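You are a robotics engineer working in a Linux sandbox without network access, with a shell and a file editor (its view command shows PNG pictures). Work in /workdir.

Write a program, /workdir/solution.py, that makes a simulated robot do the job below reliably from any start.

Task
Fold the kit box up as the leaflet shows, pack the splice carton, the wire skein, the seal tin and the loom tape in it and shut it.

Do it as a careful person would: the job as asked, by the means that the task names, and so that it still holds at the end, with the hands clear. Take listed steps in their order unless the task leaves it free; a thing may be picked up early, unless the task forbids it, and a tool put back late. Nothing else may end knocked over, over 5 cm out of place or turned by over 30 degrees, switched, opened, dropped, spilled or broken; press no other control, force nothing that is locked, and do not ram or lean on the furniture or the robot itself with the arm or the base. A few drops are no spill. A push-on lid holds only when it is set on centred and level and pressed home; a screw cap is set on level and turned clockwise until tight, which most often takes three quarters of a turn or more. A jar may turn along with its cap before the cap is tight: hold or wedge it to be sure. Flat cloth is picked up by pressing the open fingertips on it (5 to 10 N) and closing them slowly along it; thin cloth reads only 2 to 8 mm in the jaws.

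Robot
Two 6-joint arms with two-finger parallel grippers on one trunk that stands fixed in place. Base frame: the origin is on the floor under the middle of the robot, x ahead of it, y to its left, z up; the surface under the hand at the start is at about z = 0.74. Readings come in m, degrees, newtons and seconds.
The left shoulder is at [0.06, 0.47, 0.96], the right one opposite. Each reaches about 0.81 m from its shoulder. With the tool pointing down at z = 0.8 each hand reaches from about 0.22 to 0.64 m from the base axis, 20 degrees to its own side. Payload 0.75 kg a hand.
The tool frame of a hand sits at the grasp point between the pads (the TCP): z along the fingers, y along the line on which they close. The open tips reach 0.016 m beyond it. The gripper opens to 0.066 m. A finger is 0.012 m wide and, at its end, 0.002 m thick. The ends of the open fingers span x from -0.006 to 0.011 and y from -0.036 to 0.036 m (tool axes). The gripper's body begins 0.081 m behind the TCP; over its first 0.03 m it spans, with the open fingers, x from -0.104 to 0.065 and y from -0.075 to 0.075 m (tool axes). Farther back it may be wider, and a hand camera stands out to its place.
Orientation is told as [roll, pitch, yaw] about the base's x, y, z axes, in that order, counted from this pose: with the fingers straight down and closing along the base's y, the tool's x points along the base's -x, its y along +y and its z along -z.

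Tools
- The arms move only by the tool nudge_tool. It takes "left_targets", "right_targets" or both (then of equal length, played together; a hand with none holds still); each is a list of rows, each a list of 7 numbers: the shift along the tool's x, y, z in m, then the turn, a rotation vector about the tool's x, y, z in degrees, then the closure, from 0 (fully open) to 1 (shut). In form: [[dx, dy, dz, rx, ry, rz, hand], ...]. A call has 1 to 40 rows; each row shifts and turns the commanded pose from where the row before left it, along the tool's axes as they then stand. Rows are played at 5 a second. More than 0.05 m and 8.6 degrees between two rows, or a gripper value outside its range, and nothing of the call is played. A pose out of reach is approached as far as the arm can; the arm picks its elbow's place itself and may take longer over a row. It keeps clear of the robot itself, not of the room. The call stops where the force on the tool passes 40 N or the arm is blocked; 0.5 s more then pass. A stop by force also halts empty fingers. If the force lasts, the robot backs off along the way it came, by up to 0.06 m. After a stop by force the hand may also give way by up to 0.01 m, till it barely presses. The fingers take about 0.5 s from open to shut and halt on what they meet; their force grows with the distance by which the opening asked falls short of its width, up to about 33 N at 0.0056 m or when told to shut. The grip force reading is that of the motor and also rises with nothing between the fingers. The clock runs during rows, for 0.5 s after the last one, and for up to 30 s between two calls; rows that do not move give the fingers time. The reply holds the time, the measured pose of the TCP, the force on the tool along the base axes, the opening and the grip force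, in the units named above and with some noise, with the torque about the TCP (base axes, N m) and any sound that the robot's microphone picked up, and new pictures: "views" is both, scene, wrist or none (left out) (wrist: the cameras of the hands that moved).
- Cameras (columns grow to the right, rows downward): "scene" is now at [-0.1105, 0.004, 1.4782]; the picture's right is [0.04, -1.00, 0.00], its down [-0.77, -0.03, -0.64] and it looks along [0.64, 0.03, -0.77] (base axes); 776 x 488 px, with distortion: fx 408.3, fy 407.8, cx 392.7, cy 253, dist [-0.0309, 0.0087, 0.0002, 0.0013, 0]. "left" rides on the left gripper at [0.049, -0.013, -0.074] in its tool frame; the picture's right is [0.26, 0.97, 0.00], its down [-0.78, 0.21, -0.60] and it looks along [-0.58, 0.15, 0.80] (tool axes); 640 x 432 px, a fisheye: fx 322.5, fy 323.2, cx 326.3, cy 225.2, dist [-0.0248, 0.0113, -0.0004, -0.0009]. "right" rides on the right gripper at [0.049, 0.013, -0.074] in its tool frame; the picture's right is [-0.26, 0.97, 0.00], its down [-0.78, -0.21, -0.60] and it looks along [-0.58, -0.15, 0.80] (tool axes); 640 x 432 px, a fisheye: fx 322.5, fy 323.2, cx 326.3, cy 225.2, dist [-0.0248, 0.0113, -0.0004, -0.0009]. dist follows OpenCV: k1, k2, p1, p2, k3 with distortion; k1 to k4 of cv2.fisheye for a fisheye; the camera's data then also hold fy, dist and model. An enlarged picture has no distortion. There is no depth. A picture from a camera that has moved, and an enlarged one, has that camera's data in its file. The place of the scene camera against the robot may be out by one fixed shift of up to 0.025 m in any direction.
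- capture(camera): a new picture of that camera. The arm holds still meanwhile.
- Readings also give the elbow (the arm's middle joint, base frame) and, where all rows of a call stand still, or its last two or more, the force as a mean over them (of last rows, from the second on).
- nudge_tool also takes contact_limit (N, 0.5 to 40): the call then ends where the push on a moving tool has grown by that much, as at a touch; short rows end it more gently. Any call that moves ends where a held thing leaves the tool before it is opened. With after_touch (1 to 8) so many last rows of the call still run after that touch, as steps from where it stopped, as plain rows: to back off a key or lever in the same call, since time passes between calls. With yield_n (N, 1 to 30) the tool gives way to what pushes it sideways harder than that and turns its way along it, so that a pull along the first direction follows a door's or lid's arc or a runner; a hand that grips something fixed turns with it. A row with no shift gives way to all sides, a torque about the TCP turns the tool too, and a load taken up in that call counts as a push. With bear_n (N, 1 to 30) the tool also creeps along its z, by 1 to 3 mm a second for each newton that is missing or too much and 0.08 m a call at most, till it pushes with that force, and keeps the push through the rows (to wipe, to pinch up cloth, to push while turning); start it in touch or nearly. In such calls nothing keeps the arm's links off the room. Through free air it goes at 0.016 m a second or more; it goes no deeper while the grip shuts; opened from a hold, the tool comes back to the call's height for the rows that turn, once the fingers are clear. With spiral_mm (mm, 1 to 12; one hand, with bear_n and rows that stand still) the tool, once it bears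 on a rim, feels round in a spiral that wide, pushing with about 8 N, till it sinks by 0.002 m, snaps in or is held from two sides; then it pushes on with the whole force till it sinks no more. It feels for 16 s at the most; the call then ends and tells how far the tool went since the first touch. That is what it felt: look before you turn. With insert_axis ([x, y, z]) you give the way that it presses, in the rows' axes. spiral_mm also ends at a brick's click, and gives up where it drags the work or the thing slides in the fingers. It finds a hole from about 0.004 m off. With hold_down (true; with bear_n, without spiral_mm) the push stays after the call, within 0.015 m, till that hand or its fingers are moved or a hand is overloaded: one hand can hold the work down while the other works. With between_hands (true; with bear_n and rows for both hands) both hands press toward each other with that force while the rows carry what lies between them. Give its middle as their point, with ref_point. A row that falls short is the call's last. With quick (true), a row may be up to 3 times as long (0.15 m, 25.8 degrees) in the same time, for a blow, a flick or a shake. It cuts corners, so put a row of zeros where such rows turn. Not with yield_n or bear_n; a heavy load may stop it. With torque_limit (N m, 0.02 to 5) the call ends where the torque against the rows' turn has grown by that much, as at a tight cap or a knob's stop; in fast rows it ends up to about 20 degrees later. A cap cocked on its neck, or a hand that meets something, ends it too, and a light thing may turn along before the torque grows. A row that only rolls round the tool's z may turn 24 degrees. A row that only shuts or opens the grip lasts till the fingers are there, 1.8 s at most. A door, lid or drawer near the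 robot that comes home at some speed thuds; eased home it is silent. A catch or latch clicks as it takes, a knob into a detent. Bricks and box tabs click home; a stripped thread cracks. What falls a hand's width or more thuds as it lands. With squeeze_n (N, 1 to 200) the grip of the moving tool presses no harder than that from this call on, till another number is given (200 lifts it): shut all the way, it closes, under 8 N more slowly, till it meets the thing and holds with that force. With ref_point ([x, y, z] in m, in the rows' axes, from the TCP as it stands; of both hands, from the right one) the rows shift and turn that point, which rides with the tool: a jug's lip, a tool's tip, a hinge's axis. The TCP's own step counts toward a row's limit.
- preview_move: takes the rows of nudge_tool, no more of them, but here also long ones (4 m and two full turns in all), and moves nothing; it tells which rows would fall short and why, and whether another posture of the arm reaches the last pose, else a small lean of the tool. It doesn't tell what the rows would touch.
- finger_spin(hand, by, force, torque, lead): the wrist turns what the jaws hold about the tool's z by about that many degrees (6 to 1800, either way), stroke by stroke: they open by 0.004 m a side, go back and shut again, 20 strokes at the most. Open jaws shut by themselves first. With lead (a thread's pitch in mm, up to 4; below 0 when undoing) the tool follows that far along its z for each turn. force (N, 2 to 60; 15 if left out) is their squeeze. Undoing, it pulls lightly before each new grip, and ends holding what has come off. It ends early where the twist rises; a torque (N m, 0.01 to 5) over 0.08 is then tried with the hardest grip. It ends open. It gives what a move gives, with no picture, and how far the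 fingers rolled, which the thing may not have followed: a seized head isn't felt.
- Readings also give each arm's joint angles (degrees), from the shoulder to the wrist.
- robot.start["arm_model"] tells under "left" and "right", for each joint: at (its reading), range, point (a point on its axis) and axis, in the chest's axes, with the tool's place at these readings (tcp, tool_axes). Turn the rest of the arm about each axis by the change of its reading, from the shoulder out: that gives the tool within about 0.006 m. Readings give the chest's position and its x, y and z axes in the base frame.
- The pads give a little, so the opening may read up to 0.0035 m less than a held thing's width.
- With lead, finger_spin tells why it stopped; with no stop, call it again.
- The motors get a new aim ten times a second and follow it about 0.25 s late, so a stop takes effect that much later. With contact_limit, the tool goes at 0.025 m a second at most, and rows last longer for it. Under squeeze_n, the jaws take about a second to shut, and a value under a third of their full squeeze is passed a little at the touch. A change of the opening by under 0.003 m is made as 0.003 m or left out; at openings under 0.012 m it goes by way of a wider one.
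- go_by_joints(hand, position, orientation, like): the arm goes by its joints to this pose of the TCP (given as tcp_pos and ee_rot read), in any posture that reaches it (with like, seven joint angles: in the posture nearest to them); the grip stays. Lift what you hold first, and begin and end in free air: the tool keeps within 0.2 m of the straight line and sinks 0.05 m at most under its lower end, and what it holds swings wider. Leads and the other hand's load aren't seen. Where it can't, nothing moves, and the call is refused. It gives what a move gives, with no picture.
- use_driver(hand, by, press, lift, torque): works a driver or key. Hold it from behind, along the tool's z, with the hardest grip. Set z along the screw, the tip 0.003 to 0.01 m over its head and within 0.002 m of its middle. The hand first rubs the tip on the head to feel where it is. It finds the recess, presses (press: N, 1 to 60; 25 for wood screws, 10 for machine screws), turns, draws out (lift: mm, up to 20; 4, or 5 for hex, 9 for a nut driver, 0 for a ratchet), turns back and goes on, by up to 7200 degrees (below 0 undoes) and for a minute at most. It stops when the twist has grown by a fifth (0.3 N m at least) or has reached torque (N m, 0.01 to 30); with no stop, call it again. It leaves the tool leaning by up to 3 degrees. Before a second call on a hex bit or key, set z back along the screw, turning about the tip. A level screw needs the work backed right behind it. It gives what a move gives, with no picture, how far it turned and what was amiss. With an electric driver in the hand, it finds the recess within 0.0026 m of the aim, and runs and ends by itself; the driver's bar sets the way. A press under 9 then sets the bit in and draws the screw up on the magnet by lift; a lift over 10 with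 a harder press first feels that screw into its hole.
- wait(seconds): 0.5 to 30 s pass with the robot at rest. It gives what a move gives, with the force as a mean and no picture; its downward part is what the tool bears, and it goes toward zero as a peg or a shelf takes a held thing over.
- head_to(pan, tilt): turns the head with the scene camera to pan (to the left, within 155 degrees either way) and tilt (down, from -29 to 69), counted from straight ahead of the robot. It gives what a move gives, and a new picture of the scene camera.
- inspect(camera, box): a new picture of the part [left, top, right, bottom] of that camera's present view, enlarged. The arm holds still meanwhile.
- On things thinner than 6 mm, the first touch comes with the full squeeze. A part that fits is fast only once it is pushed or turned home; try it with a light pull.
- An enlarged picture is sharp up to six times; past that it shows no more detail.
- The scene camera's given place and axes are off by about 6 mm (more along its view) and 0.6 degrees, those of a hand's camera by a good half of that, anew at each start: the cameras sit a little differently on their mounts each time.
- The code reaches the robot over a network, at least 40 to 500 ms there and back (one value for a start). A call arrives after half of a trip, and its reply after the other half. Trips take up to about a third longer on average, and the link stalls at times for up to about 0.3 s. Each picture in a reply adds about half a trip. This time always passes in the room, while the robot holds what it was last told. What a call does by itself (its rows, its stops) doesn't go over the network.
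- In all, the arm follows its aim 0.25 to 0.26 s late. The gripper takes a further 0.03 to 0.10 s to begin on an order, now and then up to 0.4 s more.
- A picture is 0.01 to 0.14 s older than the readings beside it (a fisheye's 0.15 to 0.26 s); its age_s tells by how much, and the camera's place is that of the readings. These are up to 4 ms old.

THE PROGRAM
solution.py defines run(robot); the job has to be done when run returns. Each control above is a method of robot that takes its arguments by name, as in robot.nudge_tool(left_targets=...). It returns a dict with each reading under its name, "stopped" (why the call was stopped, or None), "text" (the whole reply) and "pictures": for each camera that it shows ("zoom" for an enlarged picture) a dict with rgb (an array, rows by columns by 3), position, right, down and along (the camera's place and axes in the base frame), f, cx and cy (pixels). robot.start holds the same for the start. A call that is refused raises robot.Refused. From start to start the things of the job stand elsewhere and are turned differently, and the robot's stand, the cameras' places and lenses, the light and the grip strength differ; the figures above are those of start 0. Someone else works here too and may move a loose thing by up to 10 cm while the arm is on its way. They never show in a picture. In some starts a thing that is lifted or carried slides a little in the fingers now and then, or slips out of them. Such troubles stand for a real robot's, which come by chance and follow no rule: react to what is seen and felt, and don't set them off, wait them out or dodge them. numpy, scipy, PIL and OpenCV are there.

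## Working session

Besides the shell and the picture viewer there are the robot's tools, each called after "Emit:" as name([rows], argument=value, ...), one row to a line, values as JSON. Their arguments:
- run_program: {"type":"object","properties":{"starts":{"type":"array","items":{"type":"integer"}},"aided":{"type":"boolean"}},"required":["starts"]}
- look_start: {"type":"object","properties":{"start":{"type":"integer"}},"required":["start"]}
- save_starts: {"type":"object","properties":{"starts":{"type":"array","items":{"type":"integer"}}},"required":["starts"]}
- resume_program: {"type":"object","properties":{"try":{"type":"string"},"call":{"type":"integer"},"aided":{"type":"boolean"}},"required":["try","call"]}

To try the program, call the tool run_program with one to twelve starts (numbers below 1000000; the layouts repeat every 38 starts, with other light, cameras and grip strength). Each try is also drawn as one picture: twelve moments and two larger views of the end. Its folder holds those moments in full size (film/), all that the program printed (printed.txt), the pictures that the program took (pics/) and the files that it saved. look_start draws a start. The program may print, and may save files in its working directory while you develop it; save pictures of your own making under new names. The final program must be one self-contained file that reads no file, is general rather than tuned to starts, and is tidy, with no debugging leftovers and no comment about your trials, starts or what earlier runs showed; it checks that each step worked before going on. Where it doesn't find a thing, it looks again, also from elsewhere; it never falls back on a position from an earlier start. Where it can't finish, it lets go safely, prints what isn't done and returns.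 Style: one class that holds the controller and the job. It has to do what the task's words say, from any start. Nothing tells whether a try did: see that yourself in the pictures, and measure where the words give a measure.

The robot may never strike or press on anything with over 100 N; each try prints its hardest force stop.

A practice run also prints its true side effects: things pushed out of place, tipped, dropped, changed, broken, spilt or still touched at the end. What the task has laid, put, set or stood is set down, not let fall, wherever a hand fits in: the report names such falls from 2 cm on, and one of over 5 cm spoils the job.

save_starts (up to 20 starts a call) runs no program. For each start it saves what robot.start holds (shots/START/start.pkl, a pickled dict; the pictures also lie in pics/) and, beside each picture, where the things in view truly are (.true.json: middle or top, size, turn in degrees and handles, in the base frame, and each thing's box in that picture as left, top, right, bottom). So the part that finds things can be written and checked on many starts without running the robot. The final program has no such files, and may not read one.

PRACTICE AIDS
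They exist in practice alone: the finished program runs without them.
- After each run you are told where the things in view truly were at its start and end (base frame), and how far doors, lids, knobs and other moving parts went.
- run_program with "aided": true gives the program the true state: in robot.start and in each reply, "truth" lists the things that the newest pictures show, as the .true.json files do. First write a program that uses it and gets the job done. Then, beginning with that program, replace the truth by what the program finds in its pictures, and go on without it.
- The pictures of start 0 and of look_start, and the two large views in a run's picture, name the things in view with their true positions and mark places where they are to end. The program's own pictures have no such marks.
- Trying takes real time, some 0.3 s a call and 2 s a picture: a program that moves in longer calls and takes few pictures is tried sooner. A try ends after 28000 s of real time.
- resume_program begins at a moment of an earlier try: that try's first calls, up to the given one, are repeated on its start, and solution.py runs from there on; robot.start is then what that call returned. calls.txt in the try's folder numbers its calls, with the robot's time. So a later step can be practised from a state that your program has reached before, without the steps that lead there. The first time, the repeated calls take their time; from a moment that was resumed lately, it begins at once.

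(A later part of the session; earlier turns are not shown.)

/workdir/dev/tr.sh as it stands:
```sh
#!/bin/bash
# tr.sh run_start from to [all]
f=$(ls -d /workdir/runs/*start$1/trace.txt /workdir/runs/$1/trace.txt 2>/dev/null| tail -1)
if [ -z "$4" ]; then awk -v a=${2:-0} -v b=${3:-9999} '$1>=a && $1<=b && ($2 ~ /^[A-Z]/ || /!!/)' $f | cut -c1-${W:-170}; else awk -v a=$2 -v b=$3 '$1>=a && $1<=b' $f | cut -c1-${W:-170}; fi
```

Emit:
run_program(starts=[45,54,56,57,58,62,64,65], aided=true)

```text
start 45: the program ran to its end; ended at 851 s after 428 calls; force stops 0; side effects: none; picture: runs/106_start45/film.png
truly, at the start (base frame, m): kit box middle [0.482, 0.149, 0.741], turned 167.0 degrees; splice carton middle [0.591, -0.21, 0.75], turned -167.0 degrees; kit box inside top [0.481, 0.147, 0.743], turned 167.0 degrees; wire skein middle [0.396, 0.413, 0.749], turned 136.0 degrees; seal tin middle [0.525, -0.34, 0.749], turned 68.0 degrees; loom tape middle [0.363, -0.283, 0.749], turned 13.0 degrees; kit box lid flap middle [0.401, -0.189, 0.741], turned to 0.0 degrees (shut 90.0, open 0.0); kit box lid middle [0.427, -0.081, 0.741], turned to 0.0 degrees (shut 90.0, open 0.0); kit box right back ear middle [0.341, 0.059, 0.741], turned to 0.0 degrees (shut 90.0, open 0.0); kit box right side middle [0.369, 0.176, 0.741], turned to 0.0 degrees (shut 90.0, open 0.0); kit box right lid wing middle [0.323, -0.059, 0.741], turned to 0.0 degrees (shut 90.0, open 0.0); kit box left lid wing middle [0.529, -0.108, 0.741], turned to 0.0 degrees (shut 90.0, open 0.0); kit box back wall middle [0.453, 0.032, 0.741], turned to 0.0 degrees (shut 90.0, open 0.0); kit box right front ear middle [0.398, 0.295, 0.741], turned to -0.0 degrees (shut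 90.0, open 0.0); kit box left back ear middle [0.566, 0.005, 0.741], turned to 0.0 degrees (shut 90.0, open 0.0); kit box front wall middle [0.51, 0.267, 0.741], turned to -0.0 degrees (shut 90.0, open 0.0)
truly, at the end (base frame, m): kit box middle [0.412, 0.017, 0.741], turned -180.0 degrees; kit box inside top [0.412, 0.016, 0.743], turned -180.0 degrees; wire skein middle [0.366, 0.039, 0.752], turned 89.0 degrees; kit box wall top middle [0.411, 0.111, 0.79], turned to 87.8 degrees (shut 90.0, open 0.0); kit box front wall middle [0.411, 0.114, 0.766], turned to 89.4 degrees (shut 90.0, open 0.0); kit box inner wall middle [0.411, 0.107, 0.766], turned to 91.4 degrees (shut 90.0, open 0.0); kit box right front ear middle [0.349, 0.111, 0.766], turned to 89.6 degrees (shut 90.0, open 0.0); kit box lid flap middle [0.412, 0.103, 0.764], turned to 85.5 degrees (shut 90.0, open 0.0); kit box back wall middle [0.412, -0.08, 0.766], turned to 87.5 degrees (shut 90.0, open 0.0); kit box right back ear middle [0.347, -0.076, 0.766], turned to 89.5 degrees (shut 90.0, open 0.0)
truly, parts that move: kit box lid flap turns from 90 (shut) to 0 (open) degrees: 0 at the start, -2.9 to 101.7 on the way, 85.5 at the end; kit box lid turns from 90 (shut) to 0 (open) degrees: 0 at the start, -2.7 to 94.2 on the way, 94.2 at the end; kit box right back ear turns from 90 (shut) to 0 (open) degrees: 0 at the start, -11.3 to 159 on the way, 89.5 at the end; kit box right side turns from 90 (shut) to 0 (open) degrees: 0 at the start, 0 to 139.8 on the way, 89.2 at the end; kit box right lid wing turns from 90 (shut) to 0 (open) degrees: 0 at the start, 0 to 171.2 on the way, 95.3 at the end; kit box left lid wing turns from 90 (shut) to 0 (open) degrees: 0 at the start, 0 to 171.6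 on the way, 95.6 at the end; kit box back wall turns from 90 (shut) to 0 (open) degrees: 0 at the start, -0.1 to 90.6 on the way, 87.5 at the end; kit box right front ear turns from 90 (shut) to 0 (open) degrees: -0 at the start, -13 to 155 on the way, 89.6 at the end
The box is folded, packed and shut.

start 54: the program ran to its end; ended at 1103 s after 518 calls; force stops 1, the hardest at 50 N; side effects: none; picture: runs/106_start54/film.png
truly, at the start (base frame, m): kit box middle [0.405, -0.056, 0.741], turned -1.0 degrees; splice carton middle [0.364, -0.31, 0.75], turned 3.0 degrees; kit box inside top [0.406, -0.055, 0.743], turned -1.0 degrees; wire skein middle [0.541, 0.412, 0.749], turned 14.0 degrees; seal tin middle [0.589, -0.257, 0.749], turned -57.0 degrees; loom tape middle [0.361, -0.399, 0.749], turned -119.0 degrees; kit box left back ear middle [0.292, 0.066, 0.741], turned to 0.0 degrees (shut 90.0, open 0.0); kit box back wall middle [0.407, 0.065, 0.741], turned to -0.0 degrees (shut 90.0, open 0.0); kit box inner wall middle [0.403, -0.231, 0.741], turned to 0.0 degrees (shut 90.0, open 0.0); kit box wall top middle [0.403, -0.204, 0.741], turned to -0.0 degrees (shut 90.0, open 0.0); kit box left lid wing middle [0.303, 0.185, 0.741], turned to 0.0 degrees (shut 90.0, open 0.0); kit box right front ear middle [0.519, -0.18, 0.741], turned to -0.0 degrees (shut 90.0, open 0.0); kit box lid middle [0.409, 0.18, 0.741], turned to 0.0 degrees (shut 90.0, open 0.0); kit box left side middle [0.29, -0.054, 0.741], turned to 0.0 degrees (shut 90.0, open 0.0); kit box front wall middle [0.404, -0.177, 0.741], turned to -0.0 degrees (shut 90.0, open 0.0); kit box right back ear middle [0.523, 0.062, 0.741], turned to 0.0 degrees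 (shut 90.0, open 0.0)
truly, at the end (base frame, m): kit box middle [0.409, -0.021, 0.741], turned 0.0 degrees; kit box inside top [0.409, -0.02, 0.743], turned 0.0 degrees; wire skein middle [0.366, 0.008, 0.752], turned 91.0 degrees; seal tin middle [0.388, -0.07, 0.752], turned -60.0 degrees; kit box wall top middle [0.409, -0.115, 0.79], turned to 88.1 degrees (shut 90.0, open 0.0); kit box front wall middle [0.409, -0.118, 0.766], turned to 89.4 degrees (shut 90.0, open 0.0); kit box inner wall middle [0.409, -0.111, 0.766], turned to 91.1 degrees (shut 90.0, open 0.0); kit box lid flap middle [0.409, -0.107, 0.766], turned to 86.0 degrees (shut 90.0, open 0.0); kit box left front ear middle [0.347, -0.115, 0.766], turned to 89.6 degrees (shut 90.0, open 0.0); kit box back wall middle [0.409, 0.076, 0.766], turned to 87.5 degrees (shut 90.0, open 0.0); kit box left back ear middle [0.344, 0.072, 0.766], turned to 89.5 degrees (shut 90.0, open 0.0)
truly, parts that move: kit box left back ear turns from 90 (shut) to 0 (open) degrees: 0 at the start, -12.6 to 161 on the way, 89.5 at the end; kit box back wall turns from 90 (shut) to 0 (open) degrees: -0 at the start, -0 to 90.6 on the way, 87.5 at the end; kit box inner wall turns from 90 (shut) to 0 (open) degrees: 0 at the start, 0 to 109.1 on the way, 91.1 at the end; kit box wall top turns from 90 (shut) to 0 (open) degrees: -0 at the start, -0.2 to 97.3 on the way, 88.1 at the end; kit box left lid wing turns from 90 (shut) to 0 (open) degrees: 0 at the start, 0 to 172 on the way, 97.4 at the end; kit box right front ear turns from 90 (shut) to 0 (open) degrees: -0 at the start, -12.4 to 153.1 on the way, 89.6 at the end; kit box lid turns from 90 (shut) to 0 (open) degrees: 0 at the start, -2.5 to 93.7 on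 the way, 93.7 at the end; kit box left side turns from 90 (shut) to 0 (open) degrees: 0 at the start, 0 to 140 on the way, 89.2 at the end
Trouble in rolling the front wall over its ears: a move was cut short (stopped in row 2 (right hand): the force on the tool passed its limit at 50 N (the readings are from after the stop); the commanded pose is now the measured one).
The box is folded, packed and shut.

start 56: the program ran to its end; ended at 1061 s after 434 calls; force stops 0; side effects: none; picture: runs/106_start56/film.png
truly, at the start (base frame, m): kit box middle [0.45, 0.001, 0.741], turned -9.0 degrees; splice carton middle [0.602, -0.212, 0.75], turned -168.0 degrees; kit box inside top [0.45, 0.003, 0.743], turned -9.0 degrees; wire skein middle [0.412, 0.445, 0.749], turned 119.0 degrees; seal tin middle [0.484, -0.319, 0.749], turned -88.0 degrees; loom tape middle [0.348, -0.433, 0.749], turned 166.0 degrees; kit box left back ear middle [0.355, 0.138, 0.741], turned to 0.0 degrees (shut 90.0, open 0.0); kit box left side middle [0.336, 0.019, 0.741], turned to 0.0 degrees (shut 90.0, open 0.0); kit box back wall middle [0.469, 0.12, 0.741], turned to -0.0 degrees (shut 90.0, open 0.0); kit box left lid wing middle [0.383, 0.254, 0.741], turned to 0.0 degrees (shut 90.0, open 0.0); kit box left front ear middle [0.317, -0.102, 0.741], turned to -0.0 degrees (shut 90.0, open 0.0); kit box lid middle [0.487, 0.234, 0.741], turned to 0.0 degrees (shut 90.0, open 0.0); kit box front wall middle [0.431, -0.118, 0.741], turned to -0.0 degrees (shut 90.0, open 0.0); kit box inner wall middle [0.422, -0.172, 0.741], turned to 0.0 degrees (shut 90.0, open 0.0); kit box wall top middle [0.427, -0.145, 0.741], turned to -0.0 degrees (shut 90.0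, open 0.0); kit box right back ear middle [0.583, 0.102, 0.741], turned to 0.0 degrees (shut 90.0, open 0.0)
truly, at the end (base frame, m): kit box middle [0.404, -0.031, 0.741], turned -1.0 degrees; kit box inside top [0.404, -0.029, 0.743], turned -1.0 degrees; wire skein middle [0.363, 0.005, 0.752], turned 88.0 degrees; kit box wall top middle [0.402, -0.124, 0.79], turned to 87.4 degrees (shut 90.0, open 0.0); kit box front wall middle [0.402, -0.127, 0.766], turned to 89.4 degrees (shut 90.0, open 0.0); kit box inner wall middle [0.402, -0.12, 0.766], turned to 91.7 degrees (shut 90.0, open 0.0); kit box lid flap middle [0.402, -0.116, 0.765], turned to 86.7 degrees (shut 90.0, open 0.0); kit box left front ear middle [0.339, -0.122, 0.766], turned to 89.6 degrees (shut 90.0, open 0.0); kit box back wall middle [0.407, 0.067, 0.766], turned to 88.3 degrees (shut 90.0, open 0.0); kit box right back ear middle [0.471, 0.061, 0.766], turned to 90.6 degrees (shut 90.0, open 0.0); kit box left back ear middle [0.342, 0.064, 0.766], turned to 90.3 degrees (shut 90.0, open 0.0); kit box lid middle [0.404, -0.024, 0.787], turned to 93.1 degrees (shut 90.0, open 0.0)
truly, parts that move: kit box left back ear turns from 90 (shut) to 0 (open) degrees: 0 at the start, -21.4 to 159.6 on the way, 90.3 at the end; kit box left side turns from 90 (shut) to 0 (open) degrees: 0 at the start, 0 to 143.7 on the way, 89.2 at the end; kit box back wall turns from 90 (shut) to 0 (open) degrees: -0 at the start, -0 to 90.6 on the way, 88.3 at the end; kit box left lid wing turns from 90 (shut) to 0 (open) degrees: 0 at the start, 0 to 169.8 on the way, 96.4 at the end; kit box left front ear turns from 90 (shut) to 0 (open) degrees: -0 at the start, -22.5 to 154.6 on the way, 89.6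 at the end; kit box lid turns from 90 (shut) to 0 (open) degrees: 0 at the start, -2.8 to 93.1 on the way, 93.1 at the end; kit box front wall turns from 90 (shut) to 0 (open) degrees: -0 at the start, -2 to 92 on the way, 89.4 at the end; kit box inner wall turns from 90 (shut) to 0 (open) degrees: 0 at the start, 0 to 111 on the way, 91.7 at the end
Trouble in making room: a move was cut short (stopped in row 1 (right hand): the held thing left the tool; the commanded pose is now the measured one).
The box is folded, packed and shut.

start 57: the program ran to its end; ended at 919 s after 418 calls; force stops 0; side effects: none; picture: runs/106_start57/film.png
truly, at the start (base frame, m): kit box middle [0.436, -0.065, 0.741], turned -8.0 degrees; splice carton middle [0.52, -0.428, 0.75], turned -48.0 degrees; kit box inside top [0.436, -0.063, 0.743], turned -8.0 degrees; wire skein middle [0.413, 0.423, 0.749], turned -49.0 degrees; seal tin middle [0.351, -0.317, 0.749], turned -19.0 degrees; loom tape middle [0.515, -0.311, 0.749], turned -121.0 degrees; kit box left back ear middle [0.339, 0.071, 0.741], turned to 0.0 degrees (shut 90.0, open 0.0); kit box left side middle [0.322, -0.048, 0.741], turned to 0.0 degrees (shut 90.0, open 0.0); kit box back wall middle [0.453, 0.055, 0.741], turned to -0.0 degrees (shut 90.0, open 0.0); kit box left lid wing middle [0.366, 0.188, 0.741], turned to 0.0 degrees (shut 90.0, open 0.0); kit box lid middle [0.47, 0.169, 0.741], turned to 0.0 degrees (shut 90.0, open 0.0); kit box left front ear middle [0.304, -0.169, 0.741], turned to 0.0 degrees (shut 90.0, open 0.0); kit box right back ear middle [0.568, 0.038, 0.741], turned to 0.0 degrees (shut 90.0, open 0.0); kit box front wall middle [0.419, -0.184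, 0.741], turned to -0.0 degrees (shut 90.0, open 0.0); kit box right side middle [0.551, -0.081, 0.741], turned to 0.0 degrees (shut 90.0, open 0.0); kit box wall top middle [0.415, -0.211, 0.741], turned to -0.0 degrees (shut 90.0, open 0.0)
truly, at the end (base frame, m): kit box middle [0.414, -0.035, 0.741], turned -1.0 degrees; kit box inside top [0.414, -0.033, 0.743], turned -1.0 degrees; wire skein middle [0.371, -0.008, 0.752], turned 89.0 degrees; kit box wall top middle [0.412, -0.128, 0.79], turned to 87.7 degrees (shut 90.0, open 0.0); kit box front wall middle [0.412, -0.132, 0.766], turned to 89.4 degrees (shut 90.0, open 0.0); kit box inner wall middle [0.412, -0.125, 0.766], turned to 91.4 degrees (shut 90.0, open 0.0); kit box lid flap middle [0.412, -0.12, 0.765], turned to 86.7 degrees (shut 90.0, open 0.0); kit box left front ear middle [0.349, -0.127, 0.766], turned to 89.6 degrees (shut 90.0, open 0.0); kit box back wall middle [0.416, 0.062, 0.766], turned to 88.3 degrees (shut 90.0, open 0.0); kit box left back ear middle [0.351, 0.06, 0.766], turned to 90.1 degrees (shut 90.0, open 0.0); kit box lid middle [0.414, -0.029, 0.787], turned to 93.2 degrees (shut 90.0, open 0.0)
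truly, parts that move: kit box left back ear turns from 90 (shut) to 0 (open) degrees: 0 at the start, -22.4 to 160.3 on the way, 90.1 at the end; kit box left side turns from 90 (shut) to 0 (open) degrees: 0 at the start, 0 to 144.2 on the way, 89.3 at the end; kit box back wall turns from 90 (shut) to 0 (open) degrees: -0 at the start, -0 to 90.6 on the way, 88.3 at the end; kit box left lid wing turns from 90 (shut) to 0 (open) degrees: 0 at the start, 0 to 171.5 on the way, 96.5 at the end; kit box lid turns from 90 (shut) to 0 (open) degrees: 0 at the start, -2.7 to 93.2 on the way, 93.2 at the end; kit box left front ear turns from 90 (shut) to 0 (open) degrees: 0 at the start, -23.3 to 156.4 on the way, 89.6 at the end; kit box right back ear turns from 90 (shut) to 0 (open) degrees: 0 at the start, -22.6 to 155.4 on the way, 90.6 at the end; kit box front wall turns from 90 (shut) to 0 (open) degrees: -0 at the start, -0 to 92.9 on the way, 89.4 at the end
The box is folded, packed and shut.

start 58: the program ran to its end; ended at 914 s after 422 calls; force stops 0; side effects: none; picture: runs/106_start58/film.png
truly, at the start (base frame, m): kit box middle [0.363, 0.014, 0.741], turned 20.0 degrees; splice carton middle [0.351, -0.426, 0.75], turned -142.0 degrees; kit box inside top [0.362, 0.015, 0.743], turned 20.0 degrees; wire skein middle [0.363, 0.453, 0.749], turned 68.0 degrees; seal tin middle [0.287, -0.22, 0.749], turned -70.0 degrees; loom tape middle [0.523, -0.259, 0.749], turned 163.0 degrees; kit box back wall middle [0.321, 0.127, 0.741], turned to 0.0 degrees (shut 90.0, open 0.0); kit box left side middle [0.254, -0.026, 0.741], turned to 0.0 degrees (shut 90.0, open 0.0); kit box right side middle [0.471, 0.053, 0.741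], turned to 0.0 degrees (shut 90.0, open 0.0); kit box left back ear middle [0.213, 0.087, 0.741], turned to 0.0 degrees (shut 90.0, open 0.0); kit box right back ear middle [0.43, 0.166, 0.741], turned to 0.0 degrees (shut 90.0, open 0.0); kit box inner wall middle [0.422, -0.151, 0.741], turned to 0.0 degrees (shut 90.0, open 0.0); kit box front wall middle [0.404, -0.1, 0.741], turned to -0.0 degrees (shut 90.0, open 0.0); kit box lid middle [0.282, 0.236, 0.741], turned to 0.0 degrees (shut 90.0, open 0.0); kit box wall top middle [0.413, -0.126, 0.741], turned to 0.0 degrees (shut 90.0, open 0.0); kit box left front ear middle [0.296, -0.141, 0.741], turned to -0.0 degrees (shut 90.0, open 0.0)
truly, at the end (base frame, m): kit box middle [0.402, -0.026, 0.741], turned -2.0 degrees; kit box inside top [0.402, -0.024, 0.743], turned -2.0 degrees; wire skein middle [0.36, 0.011, 0.752], turned -92.0 degrees; kit box wall top middle [0.4, -0.119, 0.79], turned to 86.8 degrees (shut 90.0, open 0.0); kit box front wall middle [0.399, -0.122, 0.766], turned to 89.4 degrees (shut 90.0, open 0.0); kit box inner wall middle [0.4, -0.115, 0.766], turned to 92.4 degrees (shut 90.0, open 0.0); kit box lid flap middle [0.4, -0.111, 0.763], turned to 86.2 degrees (shut 90.0, open 0.0); kit box left front ear middle [0.337, -0.117, 0.766], turned to 89.6 degrees (shut 90.0, open 0.0); kit box back wall middle [0.405, 0.072, 0.766], turned to 88.4 degrees (shut 90.0, open 0.0); kit box left back ear middle [0.34, 0.069, 0.766], turned to 90.7 degrees (shut 90.0, open 0.0)
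truly, parts that move: kit box back wall turns from 90 (shut) to 0 (open) degrees: 0 at the start, 0 to 90.6 on the way, 88.4 at the end; kit box left side turns from 90 (shut) to 0 (open) degrees: 0 at the start, 0 to 141.9 on the way, 89 at the end; kit box right side turns from 90 (shut) to 0 (open) degrees: 0 at the start, 0 to 145 on the way, 89.5 at the end; kit box left back ear turns from 90 (shut) to 0 (open) degrees: 0 at the start, -16.2 to 161.2 on the way, 90.7 at the end; kit box right back ear turns from 90 (shut) to 0 (open) degrees: 0 at the start, -24.9 to 153.1 on the way, 90.7 at the end; kit box inner wall turns from 90 (shut) to 0 (open) degrees: 0 at the start, 0 to 108.6 on the way, 92.4 at the end; kit box front wall turns from 90 (shut) to 0 (open) degrees: -0 at the start, -0 to 91.4 on the way, 89.4 at the end; kit box lid turns from 90 (shut) to 0 (open) degrees: 0 at the start, -1.8 to 93.7 on the way, 93.7 at the end
Trouble in packing the things: a move was cut short (stopped in row 12 (right hand): the held thing left the tool; the commanded pose is now the measured one).
The box is folded, packed and shut.

start 62: the program ran to its end; ended at 870 s after 422 calls; force stops 0; side effects: none; picture: runs/106_start62/film.png
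truly, at the start (base frame, m): kit box middle [0.42, -0.056, 0.741], turned 7.0 degrees; splice carton middle [0.322, -0.395, 0.75], turned -127.0 degrees; kit box inside top [0.42, -0.054, 0.743], turned 7.0 degrees; wire skein middle [0.564, 0.475, 0.749], turned 109.0 degrees; seal tin middle [0.502, -0.425, 0.749], turned -45.0 degrees; loom tape middle [0.57, -0.3, 0.749], turned -174.0 degrees; kit box left back ear middle [0.292, 0.05, 0.741], turned to 0.0 degrees (shut 90.0, open 0.0); kit box left front ear middle [0.32, -0.191, 0.741], turned to -0.0 degrees (shut 90.0, open 0.0); kit box inner wall middle [0.441, -0.229, 0.741], turned to 0.0 degrees (shut 90.0, open 0.0); kit box wall top middle [0.438, -0.203, 0.741], turned to -0.0 degrees (shut 90.0, open 0.0); kit box back wall middle [0.406, 0.064, 0.741], turned to -0.0 degrees (shut 90.0, open 0.0); kit box left lid wing middle [0.287, 0.17, 0.741], turned to 0.0 degrees (shut 90.0, open 0.0); kit box left side middle [0.306, -0.069, 0.741], turned to 0.0 degrees (shut 90.0, open 0.0); kit box front wall middle [0.435, -0.176, 0.741], turned to -0.0 degrees (shut 90.0, open 0.0); kit box lid middle [0.393, 0.179, 0.741], turned to 0.0 degrees (shut 90.0, open 0.0); kit box right front ear middle [0.55, -0.164, 0.741], turned to -0.0 degrees (shut 90.0, open 0.0)
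truly, at the end (base frame, m): kit box middle [0.408, -0.037, 0.741], turned -1.0 degrees; kit box inside top [0.408, -0.036, 0.743], turned -1.0 degrees; wire skein middle [0.364, -0.007, 0.752], turned 88.0 degrees; seal tin middle [0.388, -0.084, 0.752], turned 68.0 degrees; loom tape middle [0.451, -0.073, 0.752], turned -116.0 degrees; kit box wall top middle [0.405, -0.131, 0.79], turned to 84.1 degrees (shut 90.0, open 0.0); kit box front wall middle [0.405, -0.134, 0.766], turned to 89.4 degrees (shut 90.0, open 0.0); kit box inner wall middle [0.405, -0.127, 0.767], turned to 95.1 degrees (shut 90.0, open 0.0); kit box lid flap middle [0.406, -0.123, 0.765], turned to 86.2 degrees (shut 90.0, open 0.0); kit box left front ear middle [0.343, -0.129, 0.766], turned to 89.6 degrees (shut 90.0, open 0.0); kit box back wall middle [0.41, 0.06, 0.766], turned to 88.1 degrees (shut 90.0, open 0.0); kit box left back ear middle [0.345, 0.057, 0.766], turned to 90.1 degrees (shut 90.0, open 0.0); kit box lid middle [0.408, -0.031, 0.787], turned to 93.6 degrees (shut 90.0, open 0.0)
truly, parts that move: kit box left back ear turns from 90 (shut) to 0 (open) degrees: 0 at the start, -22.1 to 162.6 on the way, 90.1 at the end; kit box left front ear turns from 90 (shut) to 0 (open) degrees: -0 at the start, -23.1 to 153.8 on the way, 89.6 at the end; kit box inner wall turns from 90 (shut) to 0 (open) degrees: 0 at the start, 0 to 111.1 on the way, 95.1 at the end; kit box wall top turns from 90 (shut) to 0 (open) degrees: -0 at the start, -0.1 to 96.9 on the way, 84.1 at the end; kit box back wall turns from 90 (shut) to 0 (open) degrees: -0 at the start, -0 to 90.6 on the way, 88.1 at the end; kit box left lid wing turns from 90 (shut) to 0 (open) degrees: 0 at the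 start, 0 to 172 on the way, 96.5 at the end; kit box left side turns from 90 (shut) to 0 (open) degrees: 0 at the start, 0 to 144.1 on the way, 89.2 at the end; kit box front wall turns from 90 (shut) to 0 (open) degrees: -0 at the start, -0 to 92.2 on the way, 89.4 at the end
Trouble in packing the things: a move was cut short (stopped in row 9 (right hand): the held thing left the tool; the commanded pose is now the measured one).
The box is folded, packed and shut.

start 64: the program ran to its end; ended at 878 s after 395 calls; force stops 0; side effects: none; picture: runs/106_start64/film.png
truly, at the start (base frame, m): kit box middle [0.365, -0.099, 0.741], turned 3.0 degrees; splice carton middle [0.522, -0.453, 0.75], turned 77.0 degrees; kit box inside top [0.365, -0.097, 0.743], turned 3.0 degrees; wire skein middle [0.402, 0.375, 0.749], turned -18.0 degrees; seal tin middle [0.585, -0.361, 0.749], turned 167.0 degrees; loom tape middle [0.312, -0.395, 0.749], turned -90.0 degrees; kit box left back ear middle [0.243, 0.015, 0.741], turned to 0.0 degrees (shut 90.0, open 0.0); kit box back wall middle [0.359, 0.022, 0.741], turned to -0.0 degrees (shut 90.0, open 0.0); kit box left side middle [0.249, -0.105, 0.741], turned to 0.0 degrees (shut 90.0, open 0.0); kit box left lid wing middle [0.247, 0.135, 0.741], turned to 0.0 degrees (shut 90.0, open 0.0); kit box inner wall middle [0.374, -0.274, 0.741], turned to 0.0 degrees (shut 90.0, open 0.0); kit box lid middle [0.353, 0.137, 0.741], turned to 0.0 degrees (shut 90.0, open 0.0); kit box wall top middle [0.372, -0.247, 0.741], turned to -0.0 degrees (shut 90.0, open 0.0); kit box front wall middle [0.371, -0.22, 0.741], turned to -0.0 degrees (shut 90.0, open 0.0); kit box right back ear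 middle [0.474, 0.027, 0.741], turned to 0.0 degrees (shut 90.0, open 0.0); kit box right front ear middle [0.487, -0.215, 0.741], turned to -0.0 degrees (shut 90.0, open 0.0)
truly, at the end (base frame, m): kit box middle [0.408, -0.026, 0.741], turned 0.0 degrees; kit box inside top [0.408, -0.024, 0.743], turned 0.0 degrees; wire skein middle [0.364, 0.008, 0.752], turned -90.0 degrees; kit box wall top middle [0.409, -0.119, 0.79], turned to 88.0 degrees (shut 90.0, open 0.0); kit box front wall middle [0.409, -0.123, 0.766], turned to 89.4 degrees (shut 90.0, open 0.0); kit box inner wall middle [0.409, -0.115, 0.766], turned to 91.1 degrees (shut 90.0, open 0.0); kit box left front ear middle [0.346, -0.12, 0.766], turned to 89.6 degrees (shut 90.0, open 0.0); kit box lid flap middle [0.409, -0.111, 0.764], turned to 85.6 degrees (shut 90.0, open 0.0); kit box back wall middle [0.407, 0.072, 0.766], turned to 87.7 degrees (shut 90.0, open 0.0); kit box left back ear middle [0.342, 0.067, 0.766], turned to 89.7 degrees (shut 90.0, open 0.0)
truly, parts that move: kit box left back ear turns from 90 (shut) to 0 (open) degrees: 0 at the start, -27.1 to 162.4 on the way, 89.7 at the end; kit box back wall turns from 90 (shut) to 0 (open) degrees: -0 at the start, -0 to 90.6 on the way, 87.7 at the end; kit box left side turns from 90 (shut) to 0 (open) degrees: 0 at the start, 0 to 145.9 on the way, 89.2 at the end; kit box left lid wing turns from 90 (shut) to 0 (open) degrees: 0 at the start, 0 to 172 on the way, 97.5 at the end; kit box inner wall turns from 90 (shut) to 0 (open) degrees: 0 at the start, 0 to 110 on the way, 91.1 at the end; kit box lid turns from 90 (shut) to 0 (open) degrees: 0 at the start, -2.5 to 94.1 on the way, 94.1 at the end; kit box wall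 top turns from 90 (shut) to 0 (open) degrees: -0 at the start, -0.1 to 89.9 on the way, 88 at the end; kit box front wall turns from 90 (shut) to 0 (open) degrees: -0 at the start, -0 to 91.3 on the way, 89.4 at the end
The box is folded, packed and shut.

start 65: the program ran to its end; ended at 964 s after 446 calls; force stops 0; side effects: none; picture: runs/106_start65/film.png
truly, at the start (base frame, m): kit box middle [0.384, -0.004, 0.741], turned -2.0 degrees; splice carton middle [0.584, -0.222, 0.75], turned 170.0 degrees; kit box inside top [0.384, -0.002, 0.743], turned -2.0 degrees; wire skein middle [0.515, 0.446, 0.749], turned 113.0 degrees; seal tin middle [0.391, -0.444, 0.749], turned 113.0 degrees; loom tape middle [0.479, -0.248, 0.749], turned -154.0 degrees; kit box back wall middle [0.388, 0.117, 0.741], turned to -0.0 degrees (shut 90.0, open 0.0); kit box left back ear middle [0.273, 0.12, 0.741], turned to 0.0 degrees (shut 90.0, open 0.0); kit box left side middle [0.268, 0.0, 0.741], turned to 0.0 degrees (shut 90.0, open 0.0); kit box lid middle [0.392, 0.232, 0.741], turned to 0.0 degrees (shut 90.0, open 0.0); kit box right back ear middle [0.503, 0.112, 0.741], turned to 0.0 degrees (shut 90.0, open 0.0); kit box left lid wing middle [0.286, 0.239, 0.741], turned to 0.0 degrees (shut 90.0, open 0.0); kit box right side middle [0.5, -0.008, 0.741], turned to 0.0 degrees (shut 90.0, open 0.0); kit box front wall middle [0.38, -0.125, 0.741], turned to -0.0 degrees (shut 90.0, open 0.0); kit box left front ear middle [0.264, -0.122, 0.741], turned to -0.0 degrees (shut 90.0, open 0.0); kit box right lid wing middle [0.498, 0.232, 0.741], turned to 0.0 degrees (shut 90.0, open 0.0)
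truly, at the end (base frame, m): kit box middle [0.404, -0.023, 0.741], turned 1.0 degrees; kit box inside top [0.404, -0.022, 0.743], turned 1.0 degrees; wire skein middle [0.36, 0.006, 0.752], turned 91.0 degrees; kit box wall top middle [0.405, -0.117, 0.79], turned to 88.0 degrees (shut 90.0, open 0.0); kit box front wall middle [0.405, -0.12, 0.766], turned to 89.4 degrees (shut 90.0, open 0.0); kit box inner wall middle [0.405, -0.113, 0.766], turned to 91.2 degrees (shut 90.0, open 0.0); kit box lid flap middle [0.405, -0.108, 0.764], turned to 85.4 degrees (shut 90.0, open 0.0); kit box left front ear middle [0.342, -0.117, 0.766], turned to 89.6 degrees (shut 90.0, open 0.0); kit box back wall middle [0.403, 0.074, 0.766], turned to 87.5 degrees (shut 90.0, open 0.0); kit box left back ear middle [0.338, 0.069, 0.766], turned to 89.5 degrees (shut 90.0, open 0.0)
truly, parts that move: kit box back wall turns from 90 (shut) to 0 (open) degrees: -0 at the start, -0 to 90.6 on the way, 87.5 at the end; kit box left back ear turns from 90 (shut) to 0 (open) degrees: 0 at the start, -29.9 to 158.7 on the way, 89.5 at the end; kit box left side turns from 90 (shut) to 0 (open) degrees: 0 at the start, 0 to 147.2 on the way, 89.2 at the end; kit box lid turns from 90 (shut) to 0 (open) degrees: 0 at the start, -2.5 to 94.3 on the way, 94.3 at the end; kit box right back ear turns from 90 (shut) to 0 (open) degrees: 0 at the start, -54.1 to 151.6 on the way, 89.5 at the end; kit box left lid wing turns from 90 (shut) to 0 (open) degrees: 0 at the start, -1 to 172 on the way, 96.7 at the end; kit box right side turns from 90 (shut) to 0 (open) degrees: 0 at the start, 0 to 153.6 on the way, 89.5 at the end; kit box front wall turns from 90 (shut) to 0 (open) degrees: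 -0 at the start, -0 to 90.7 on the way, 89.4 at the end
The box is folded, packed and shut.
```

```bash
cd /workdir; python3 dev/sum.py 106 | cut -c1-260
```

```text
== 106_start45
  again: {'scoop_ear far front ear': 2, 'scoop_front': 2, 'raise_lid': 2} slides 1 maxwrong 0.016
  force: 116:touch_:l33 255:press_:l31 2
  reach:  heard: 255:click, click  unseen: 0
  packed: rton [39 33] kein [-45  23] tape [ 45 -47] tin [-19 -57] | last X=410(-2) Y=13(-4) YA=0(+0) bW=97(+10) LI=89(-5) FL=50(-36)
== 106_start54
  again: {'scoop_ear far front ear': 2, 'scoop_ear near front ear': 2, 'roll_front': 4, 'seat_tabs': 3, 'press_wall': 3, 'raise_lid': 2} slides 2 maxwrong 0.011
   230 TROUBLE a move was cut short (stopped in row 2 (right hand): the force on the tool passed its limit at 50 N (the readings are 
  force: 229:roll_f:r38 285:press_:r33 315:press_:r31 3
  reach:  heard: 338:click, click  unseen: 0
  packed: rton [35 34] kein [-44  29] tape [ 45 -34] tin [-21 -50] | last X=409(+0) Y=-24(-2) YA=-0(-0) bW=90(+2) LI=102(+8) FL=33(-53)
== 106_start56
  again: {'scoop_ear near front ear': 2, 'push_over near side': 2, 'raise_lid': 2} slides 2 maxwrong 0.021
   41 TROUBLE a move was cut short (stopped in row 1 (right hand): the held thing left the tool; the commanded pose is now the measur
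  force: 120:touch_:r30 261:press_:r31 321:bear:l28 3
  reach: 128:approac 129:lever_s 136:approac  heard: 254:click, click  unseen: 0
  packed: rton [35 37] kein [-42  36] tape [ 45 -39] tin [-21 -47] | last X=406(+1) Y=-21(+10) YA=-1(+0) bW=105(+17) LI=85(-8) FL=54(-32)
== 106_start57
  again: {'raise_lid': 2} slides 2 maxwrong 0.019
  force: 232:press_:r31 1
  reach:  heard: 225:click, click  unseen: 0
  packed: rton [36 35] kein [-43  28] tape [ 45 -39] tin [-21 -50] | last X=408(-6) Y=-26(+9) YA=-1(+1) bW=90(+2) LI=100(+7) FL=38(-48)
== 106_start58
  again: {'raise_lid': 2} slides 2 maxwrong 0.017
   340 TROUBLE a move was cut short (stopped in row 12 (right hand): the held thing left the tool; the commanded pose is now the meas
  force: 233:press_:r35 1
  reach:  heard: 226:click, click  unseen: 0
  packed: rton [35 34] kein [-44  34] tape [ 45 -37] tin [-21 -50] | last X=407(+5) Y=-22(+4) YA=-2(+0) bW=96(+8) LI=92(-2) FL=49(-37)
== 106_start62
  again: {'raise_lid': 2} slides 2 maxwrong 0.021
   371 TROUBLE a move was cut short (stopped in row 9 (right hand): the held thing left the tool; the commanded pose is now the measu
  force: 234:press_:r30 1
  reach:  heard: 227:click, click  unseen: 0
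  packed: rton [33 39] kein [-46  31] tape [ 45 -34] tin [-18 -46] | last X=408(+0) Y=-22(+15) YA=-1(+1) bW=110(+22) LI=80(-14) FL=57(-29)
== 106_start64
  again: {'raise_lid': 2} slides 1 maxwrong 0.014
  force: 96:touch_:r29 216:press_:r29 2
  reach:  heard: 209:click, click  unseen: 1
  packed: rton [35 34] kein [-43  33] tape [ 44 -38] tin [-24 -47] | last X=407(-1) Y=-21(+4) YA=0(-1) bW=97(+9) LI=92(-1) FL=42(-44)
== 106_start65
  again: {'scoop_ear far front ear': 2, 'push_over far side': 2, 'scoop_ear near front ear': 2, 'raise_lid': 2} slides 2 maxwrong 0.022
  force: 141:touch_:r33 152:touch_:r28 273:press_:r28 3
  reach:  heard: 266:click, click  unseen: 0
  packed: rton [35 36] kein [-42  31] tape [ 44 -37] tin [-22 -49] | last X=407(+3) Y=-20(+3) YA=0(-0) bW=110(+22) LI=82(-12) FL=51(-34)
```

```bash
cd /workdir && W=125 dev/tr.sh 106_start54 222 268 a | grep -v "park\|withdra"; for f in runs/{093,100,104,105,106}_*/trace.txt; do grep -B12 "carry.*left the tool" $f | grep -E "AIM|carry [lr] " | tail -4 | cut -c1-75 | paste -s -d'|' | sed "s|^|${f:5:11} |" | grep AIM; done
```

```text
222   approac r 1,-220,49 e1,2,3 F2,1,1 g21.6 | 
222 trim right [ 0.3 -0.4 -0.2 -0.5  0.3  0.9]
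223   approac r 0,-211,16 e0,0,0 F-2,-1,1 g21.6 | 
224   roll_fr r 0,-86,66 e0,1,2 F0,-2,5 g49.8 | iW=13 wT=26 fW=94 ffE=114 nfE=110
225   roll_fr r 1,-76,49 e1,-2,1 F-6,-4,7 g49.9 | wT=55 nfE=114 nS=78
226   roll_fr r 1,-81,46 e1,0,2 F0,2,9 g51.1 | wT=58
227   roll_fr r 1,-82,42 e1,2,4 F1,4,10 g51.5 | wT=64 fW=93 ffE=115 nS=81 fS=81
228   roll_fr r 1,-82,39 e1,2,7 F-3,-1,16 g51.7 | wT=69 nfE=116 nS=84 fS=84
229   roll_fr r 4,-80,38 e4,-2,16 F-16,-18,30 g50.3 !!r 38N | wT=64 iW=23 ffE=117 X=417 Y=-41
230   roll_fr r 6,-77,42 e0,0,0 F-1,-1,2 g43.4 !!['stopped in row 2 (right hand): the force on the tool passed its limit at 5
230 TROUBLE a move was cut short (stopped in row 2 (right hand): the force on the tool passed its limit at 50 N (the readings
231 PIC | 
233   let_go l 1,56,4 e0,-1,0 F0,0,0 g0.0 | ffE=106 nfE=105
236   let_go r 6,-77,42 e0,0,0 F0,0,1 g65.5 | wT=61 iW=16 ffE=98 nfE=97 Y=-34
238 STEP rolling the front wall over its ears t=508
239 LOOK 0.006 X=415(-2) Y=-24(-3) YA=-1(-1) fS=83 nS=83 ffE=87(+0) nfE=85(-1) fbE=86 nbE=97 fW=52(+1) wT=46(+9) iW=-4(-12)
240   approac r 3,-38,104 e3,2,-1 F-4,-4,0 g0.0 | 
240 trim right [-0.1  0.7 -1.2 -0.1  0.4  0.3]
241   approac r 0,-41,15 e0,-1,1 F1,1,0 g0.0 | 
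242   hold r 0,-41,3 e0,-1,0 F0,0,14 g0.0 | 
243   approac l 29,211,106 e-1,1,1 F-3,1,0 g0.0 | 
244   approac l 31,208,17 e1,-2,2 F1,0,1 g0.0 | 
245   hold l 30,208,3 e0,-2,0 F2,-1,12 g0.0 | 
246   centre_ r -8,-37,2 e-8,3,0 F4,6,5 g0.0 l 40,226,3 e10,16,0 F-3,7,16 g0.0 | nS=82 fS=82 X=413 Y=-35
250 LOOK 0.002 X=413(+0) Y=-39(-3) YA=-1(-0) fS=86 nS=81 ffE=85(-1) nfE=86(-0) fbE=87 nbE=96 fW=48(-4) wT=52(+16) iW=-4(-12)
251   approac l -2,56,106 e-2,1,1 F-3,3,1 g0.0 | 
252   approac l 1,54,16 e1,-1,1 F1,-1,1 g0.0 | 
253   hold l 0,55,4 e0,0,1 F2,-3,18 g0.0 | 
254 LOOK 0.002 X=413(-0) Y=-39(-3) YA=-1(-0) fW=47(-4) wT=52(+16) iW=-2 fS=86(+3) nS=81(-1)
254 DO roll_front
255   approac r -1,-170,92 e-1,-3,-1 F1,0,1 g66.0 | 
255 trim right [-0.5 -0.2  0.8  0.8 -0.2 -1. ]
256   approac r -2,-158,54 e-2,-1,0 F-2,-1,1 g66.0 | 
257   roll_fr r 4,-82,47 e4,-8,-1 F-2,-6,6 g49.8 | wT=54 iW=21 fW=92 ffE=100 nfE=100
258   roll_fr r 4,-84,43 e4,-4,0 F1,1,6 g51.0 | wT=61 fW=88 ffE=97 nfE=96
259   roll_fr r 4,-87,37 e4,-3,0 F2,2,6 g51.0 | wT=72 iW=24 fW=84 ffE=93 nfE=92 nS=86 fS=86
260   roll_fr r 4,-88,32 e4,-4,0 F1,1,6 g51.1 | wT=83 ffE=91 nfE=90 nS=88 fS=89
261   roll_fr r 1,-80,21 e1,-2,-1 F0,-2,4 g50.4 | fW=89 wT=95 iW=22 nfE=92 nS=90
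262   roll_fr r 0,-79,20 e0,1,1 F0,0,6 g41.5 | iW=30 wT=97 nfE=90 fS=90
264   roll_fr r -2,-84,12 e-2,1,2 F-4,-1,3 g28.1 | iW=57 ffE=90
264 DO seat_tabs
265   seat_ta r -1,-85,12 e-1,8,2 F4,8,-4 g23.3 | iW=63
266   pinch r -1,-87,12 e-1,6,2 F1,2,-4 g20.0 | iW=78 wT=86
267   pinch r -1,-87,12 e-1,6,2 F0,3,-4 g19.0 | iW=82 wT=83
268   pinch r 0,-90,12 e0,3,2 F0,0,-3 g12.1 | iW=105 wT=70 nS=88 fS=88
093_start30 317 AIM splice carton [ 375.  -444.5   18.2] [([0.374, -0.444, 0.75], 18.0)|318   carry r -191,-348,5 e0,1,-1 F-2,0,1 g66.0 | |319   carry r -190,-348,5 e1,1,-1 F-1,0,1 g41.5 | |320   carry r -95,-180,47 e0,0,0 F1,0,0 g11.0 !!['stopped in row 10 (right 
100_start15 371 AIM seal tin [ 609.8 -386.  -645. ] [([0.602, -0.396, 0.749], 53.0)] ->|372   carry r 27,-392,7 e-1,0,1 F-1,1,1 g65.8 | |373   carry r 27,-392,3 e-1,0,-3 F1,0,2 g50.2 | |374   carry r 8,-237,31 e0,0,0 F-2,-1,-2 g24.9 !!['stopped in row 7 (right 
106_start58 337 AIM splice carton [ 355.  -427.6   37.5] [([0.351, -0.426, 0.75], -142.|338   carry r -198,-318,7 e2,1,1 F-1,0,0 g65.9 | |339   carry r -195,-319,7 e5,0,1 F-1,-1,1 g41.0 | |340   carry r -40,-76,74 e0,0,0 F-2,-1,1 g26.3 !!['stopped in row 12 (right
106_start62 368 AIM seal tin [ 510.6 -414.6 -549.8] [([0.502, -0.425, 0.749], -45.0)] -|369   carry r -67,-376,5 e2,1,-1 F1,-1,1 g66.0 | |370   carry r -67,-376,4 e1,1,-2 F-2,-1,5 g49.6 | |371   carry r -48,-224,30 e0,0,0 F0,0,0 g21.2 !!['stopped in row 9 (right h
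```

```bash
cd /workdir && W=100 dev/tr.sh 106_start54 269 347 a | grep -v "park\|withdra\|approac" | grep -E "=|DO|click" | head -48; for f in runs/{104,105,106}_*/trace.txt; do echo -n "${f:5:3}_${f:14:2} "; grep -A9 -m1 "DO roll_front" $f | grep roll_fr | awk '{printf "%s ", $5} END{print ""}' | tr '\n' ' '; grep -A9 -m1 "DO roll_front" $f | grep roll_fr | head -1 | grep -o "[fn]fE=[0-9]*" | paste -s -d' '; done
```

```text
269   seat_ta r 1,-93,36 e1,0,0 F2,1,-2 g14.9 | iW=107
278   seat_ta r -1,-90,15 e-1,3,1 F2,3,10 g10.1 | iW=108
282 LOOK 0.006 X=412(-2) Y=-38(-3) YA=-1(-1) fW=89(-1) wT=70(+0) iW=70(-38)
282 DO press_wall
288 LOOK 0.001 X=412(-1) Y=-38(-3) YA=-1(-1) fW=89(-1) wT=70(+0) iW=70(-37) fS=90(+2) nS=88(-0)
288 DO roll_front
295   roll_fr r -3,-84,17 e-3,-6,-6 F-3,-2,1 g50.0 | iW=107
297 DO seat_tabs
299   pinch r 0,-93,8 e0,0,-2 F4,5,1 g8.4 | iW=109
300   seat_ta r -2,-96,32 e-2,-3,-4 F1,1,-4 g15.7 | X=412
312 LOOK 0.001 X=411(-0) Y=-38(-3) YA=-1(-0) fW=89(-1) wT=70(+0) iW=70(-39)
312 DO press_wall
318 LOOK 0.001 X=411(-0) Y=-38(-3) YA=-1(-0) fW=89(-1) wT=70(+0) iW=70(-38) fS=91(+3) nS=88(-1)
318 DO roll_front
327 DO seat_tabs
329   pinch r 3,-94,10 e3,-1,0 F2,3,-2 g8.4 | wT=72 YA=-1
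330   seat_ta r 1,-95,35 e1,-2,-1 F0,0,-1 g15.4 | wT=70
335   seat_ta r 2,-94,13 e2,-1,-1 F2,3,4 g9.4 | iW=101 wT=79
338   seat_ta r 4,-93,18 e4,0,4 F1,1,13 g9.0 !!['heard: click, click'] | 
339   seat_ta r 4,-92,14 e4,1,0 F0,0,-2 g27.8 | iW=99
342 LOOK 0.001 X=411(-0) Y=-39(-3) YA=-2(-0) fW=89(-0) wT=90(+10) iW=90(-9)
342 DO press_wall
345   press_w r 1,-91,50 e1,-1,-2 F4,3,27 g49.4 | wT=90 iW=89
104_38  e-2,1,0 e-2,-3,0 e-2,0,0 e-2,-1,-2 e-2,-1,0 e3,0,5  
104_40  e-1,3,1 e-1,-1,1 e-1,1,0 e-1,0,0 e-1,-1,1 e2,1,5 e0,0,-2  
104_42  e0,1,2 e1,-2,1 e1,-2,-1 e1,-1,0 e1,-2,0 e3,-1,2  
104_44  e0,1,3 e0,-1,2 e-1,0,2 e-1,1,2 e0,-1,1 e2,-1,7 e2,1,7  
104_60  e1,2,1 e1,-1,2 e1,2,1 e1,2,0 e1,0,0 e3,0,1 e2,-1,-2  
104_63  e0,1,-1 e1,-3,-1 e2,-3,-2 e2,-1,1 e1,-2,1 e4,0,3  
105_38  e-2,0,0 e-2,-3,-1 e-1,-1,-1 e-1,-2,-2 e-1,-2,0 e2,0,3  
105_39  e-4,1,-1 e-4,-3,-2 e-4,1,-1 e-4,-1,-2 e-4,-1,0 e1,0,8  
105_41  e0,0,0 e0,-3,0 e0,0,0 e0,-1,0 e0,-2,0 e4,0,7 e4,1,7  
105_47  e0,0,0 e0,-3,0 e1,-1,-1 e0,-2,-2 e0,-2,0 e3,-1,2  
105_48  e2,0,2 e2,-2,1 e2,-1,1 e3,0,3 e2,-3,0 e6,-2,7 e1,-1,1  
105_50  e1,0,1 e1,-1,-1 e1,0,-1 e1,-1,-1 e2,-3,1 e5,0,6  
105_51  e1,1,2 e0,-2,1 e1,0,1 e1,0,2 e1,-4,1 e4,-2,6 e4,0,7  
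105_52  e-1,0,2 e-1,-2,2 e-1,-1,0 e-1,-2,-1 e-1,-2,0 e0,-1,2  
106_45  e1,0,4 e1,-2,2 e1,-1,2 e1,1,3 e1,-1,1 e4,-1,7 e0,-2,-2  
106_54  e0,1,2 e1,-2,1 e1,0,2 e1,2,4 e1,2,7 e4,-2,16  
106_56  e0,2,3 e-1,-1,3 e0,1,1 e-1,-1,0 e0,-2,2 e3,1,3 e2,0,2  
106_57  e-1,1,2 e-1,-2,1 e-1,1,0 e-1,0,-1 e-1,-2,0 e2,1,5  
106_58  e1,-1,2 e1,-3,0 e1,-3,-2 e1,0,0 e1,-1,0 e3,-2,1  
106_62  e0,0,0 e0,-3,0 e1,0,0 e1,-1,-1 e0,-2,0 e4,0,2 e-1,-1,-1  
106_64  e0,1,1 e0,-2,-1 e0,-1,-3 e0,1,-1 e0,-1,0 e2,-1,2  
106_65  e-1,-1,1 e-1,-4,-2 e0,-3,-2 e0,-2,0 e0,-3,0 e2,-2,1  
```

```bash
cd /workdir && for r in "269 279" "300 309" "330 338"; do W=62 dev/tr.sh 106_start54 $r a | sed 's/ *| *$//; s/  */ /g' | paste - - - ; done; grep -n "squeeze" runs/106_start54/calls.txt | awk -F: '$1>268 && $1<282' | grep -o "^[0-9]*\|squeeze_n[^,]*" | paste -s -d' '; head -c 300 dev/exp.py; sed -n 1,20p dev/mk2.py
```

```text
269 seat_ta r 1,-93,36 e1,0,0 F2,1,-2 g14.9 | iW=107	270 pinch r 0,-91,38 e0,2,2 F2,3,0 g9.5	271 seat_ta r 0,-90,16 e0,3,2 F2,3,6 g11.0
272 seat_ta r 0,-93,33 e0,0,0 F0,0,-3 g15.0	273 pinch r -1,-91,34 e-1,2,1 F-1,1,0 g9.5	274 seat_ta r 0,-90,16 e0,3,2 F2,3,7 g10.9
275 seat_ta r 0,-92,30 e0,1,0 F0,0,-2 g14.8	276 pinch r -1,-91,32 e-1,2,2 F1,1,0 g10.1	277 pinch r -1,-91,33 e-1,2,3 F0,2,0 g9.4
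278 seat_ta r -1,-90,15 e-1,3,1 F2,3,10 g10.1 | iW=108	279 seat_ta r 0,-92,16 e0,1,2 F0,0,-2 g28.0	
300 seat_ta r -2,-96,32 e-2,-3,-4 F1,1,-4 g15.7 | X=412	301 pinch r -2,-93,34 e-2,0,-2 F2,4,-1 g9.4	302 seat_ta r 0,-93,16 e0,0,2 F1,3,11 g10.0
303 seat_ta r -1,-95,30 e-1,-2,-3 F0,2,-3 g15.1	304 pinch r -2,-93,32 e-2,0,-1 F1,3,0 g9.4	305 seat_ta r -1,-93,13 e-1,0,-1 F2,3,10 g10.1
306 seat_ta r 2,-95,29 e2,-2,-1 F1,1,-2 g15.0	307 pinch r 1,-93,30 e1,0,0 F1,1,0 g9.4	308 seat_ta r 2,-93,16 e2,0,2 F3,4,11 g9.8
309 seat_ta r 1,-96,12 e1,-3,-2 F0,2,-2 g27.7		
330 seat_ta r 1,-95,35 e1,-2,-1 F0,0,-1 g15.4 | wT=70	331 pinch r 1,-94,36 e1,-1,0 F1,2,0 g9.4	332 seat_ta r 3,-93,16 e3,0,2 F0,0,10 g10.0
333 seat_ta r 3,-94,33 e3,-1,0 F1,-1,-2 g14.8	334 pinch r 3,-93,36 e3,0,3 F-2,-1,1 g9.0	335 seat_ta r 2,-94,13 e2,-1,-1 F2,3,4 g9.4 | iW=101 wT=79
336 seat_ta r 3,-93,30 e3,0,0 F1,1,-2 g15.2	337 pinch r 2,-94,31 e2,-1,1 F2,1,-1 g8.9	338 seat_ta r 4,-93,18 e4,0,4 F1,1,13 g9.0 !!['heard: click,

def run(robot):
    self=j=Dev(robot); hand='right'; name='seal tin'
    take,put=j.grips(hand,name,j.free_slot(name),(90,-90))
    self.move(hand, [take._replace(gap=0)], settle=5, squeeze_n=18)
    print(j.reading['right_finger_force'],j.reading['right_finger_gap'],take.axes[:,1])
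    track = selfimport sys,pickle,glob,os
L=[]
for run,call in zip(sys.argv[1::2],sys.argv[2::2]):
    f=open(glob.glob(f'/workdir/runs/{run}/states.pkl')[0],'rb'); S={}
    while f.peek(1): S.update(pickle.load(f))
    L.append(S[int(call)])
st=pickle.dumps(L).hex() if L else ''
src=''.join(open(f).read() for f in sorted(glob.glob('/workdir/src/[a-x]_*.py')))
open('/workdir/solution.py','w').write(src+f'\nSTATE="{st}"\n'+open('/workdir/src/z_dev.py').read()+sys.stdin.read())
import runpy; runpy.run_path('/workdir/solution.py'); print('built')
```

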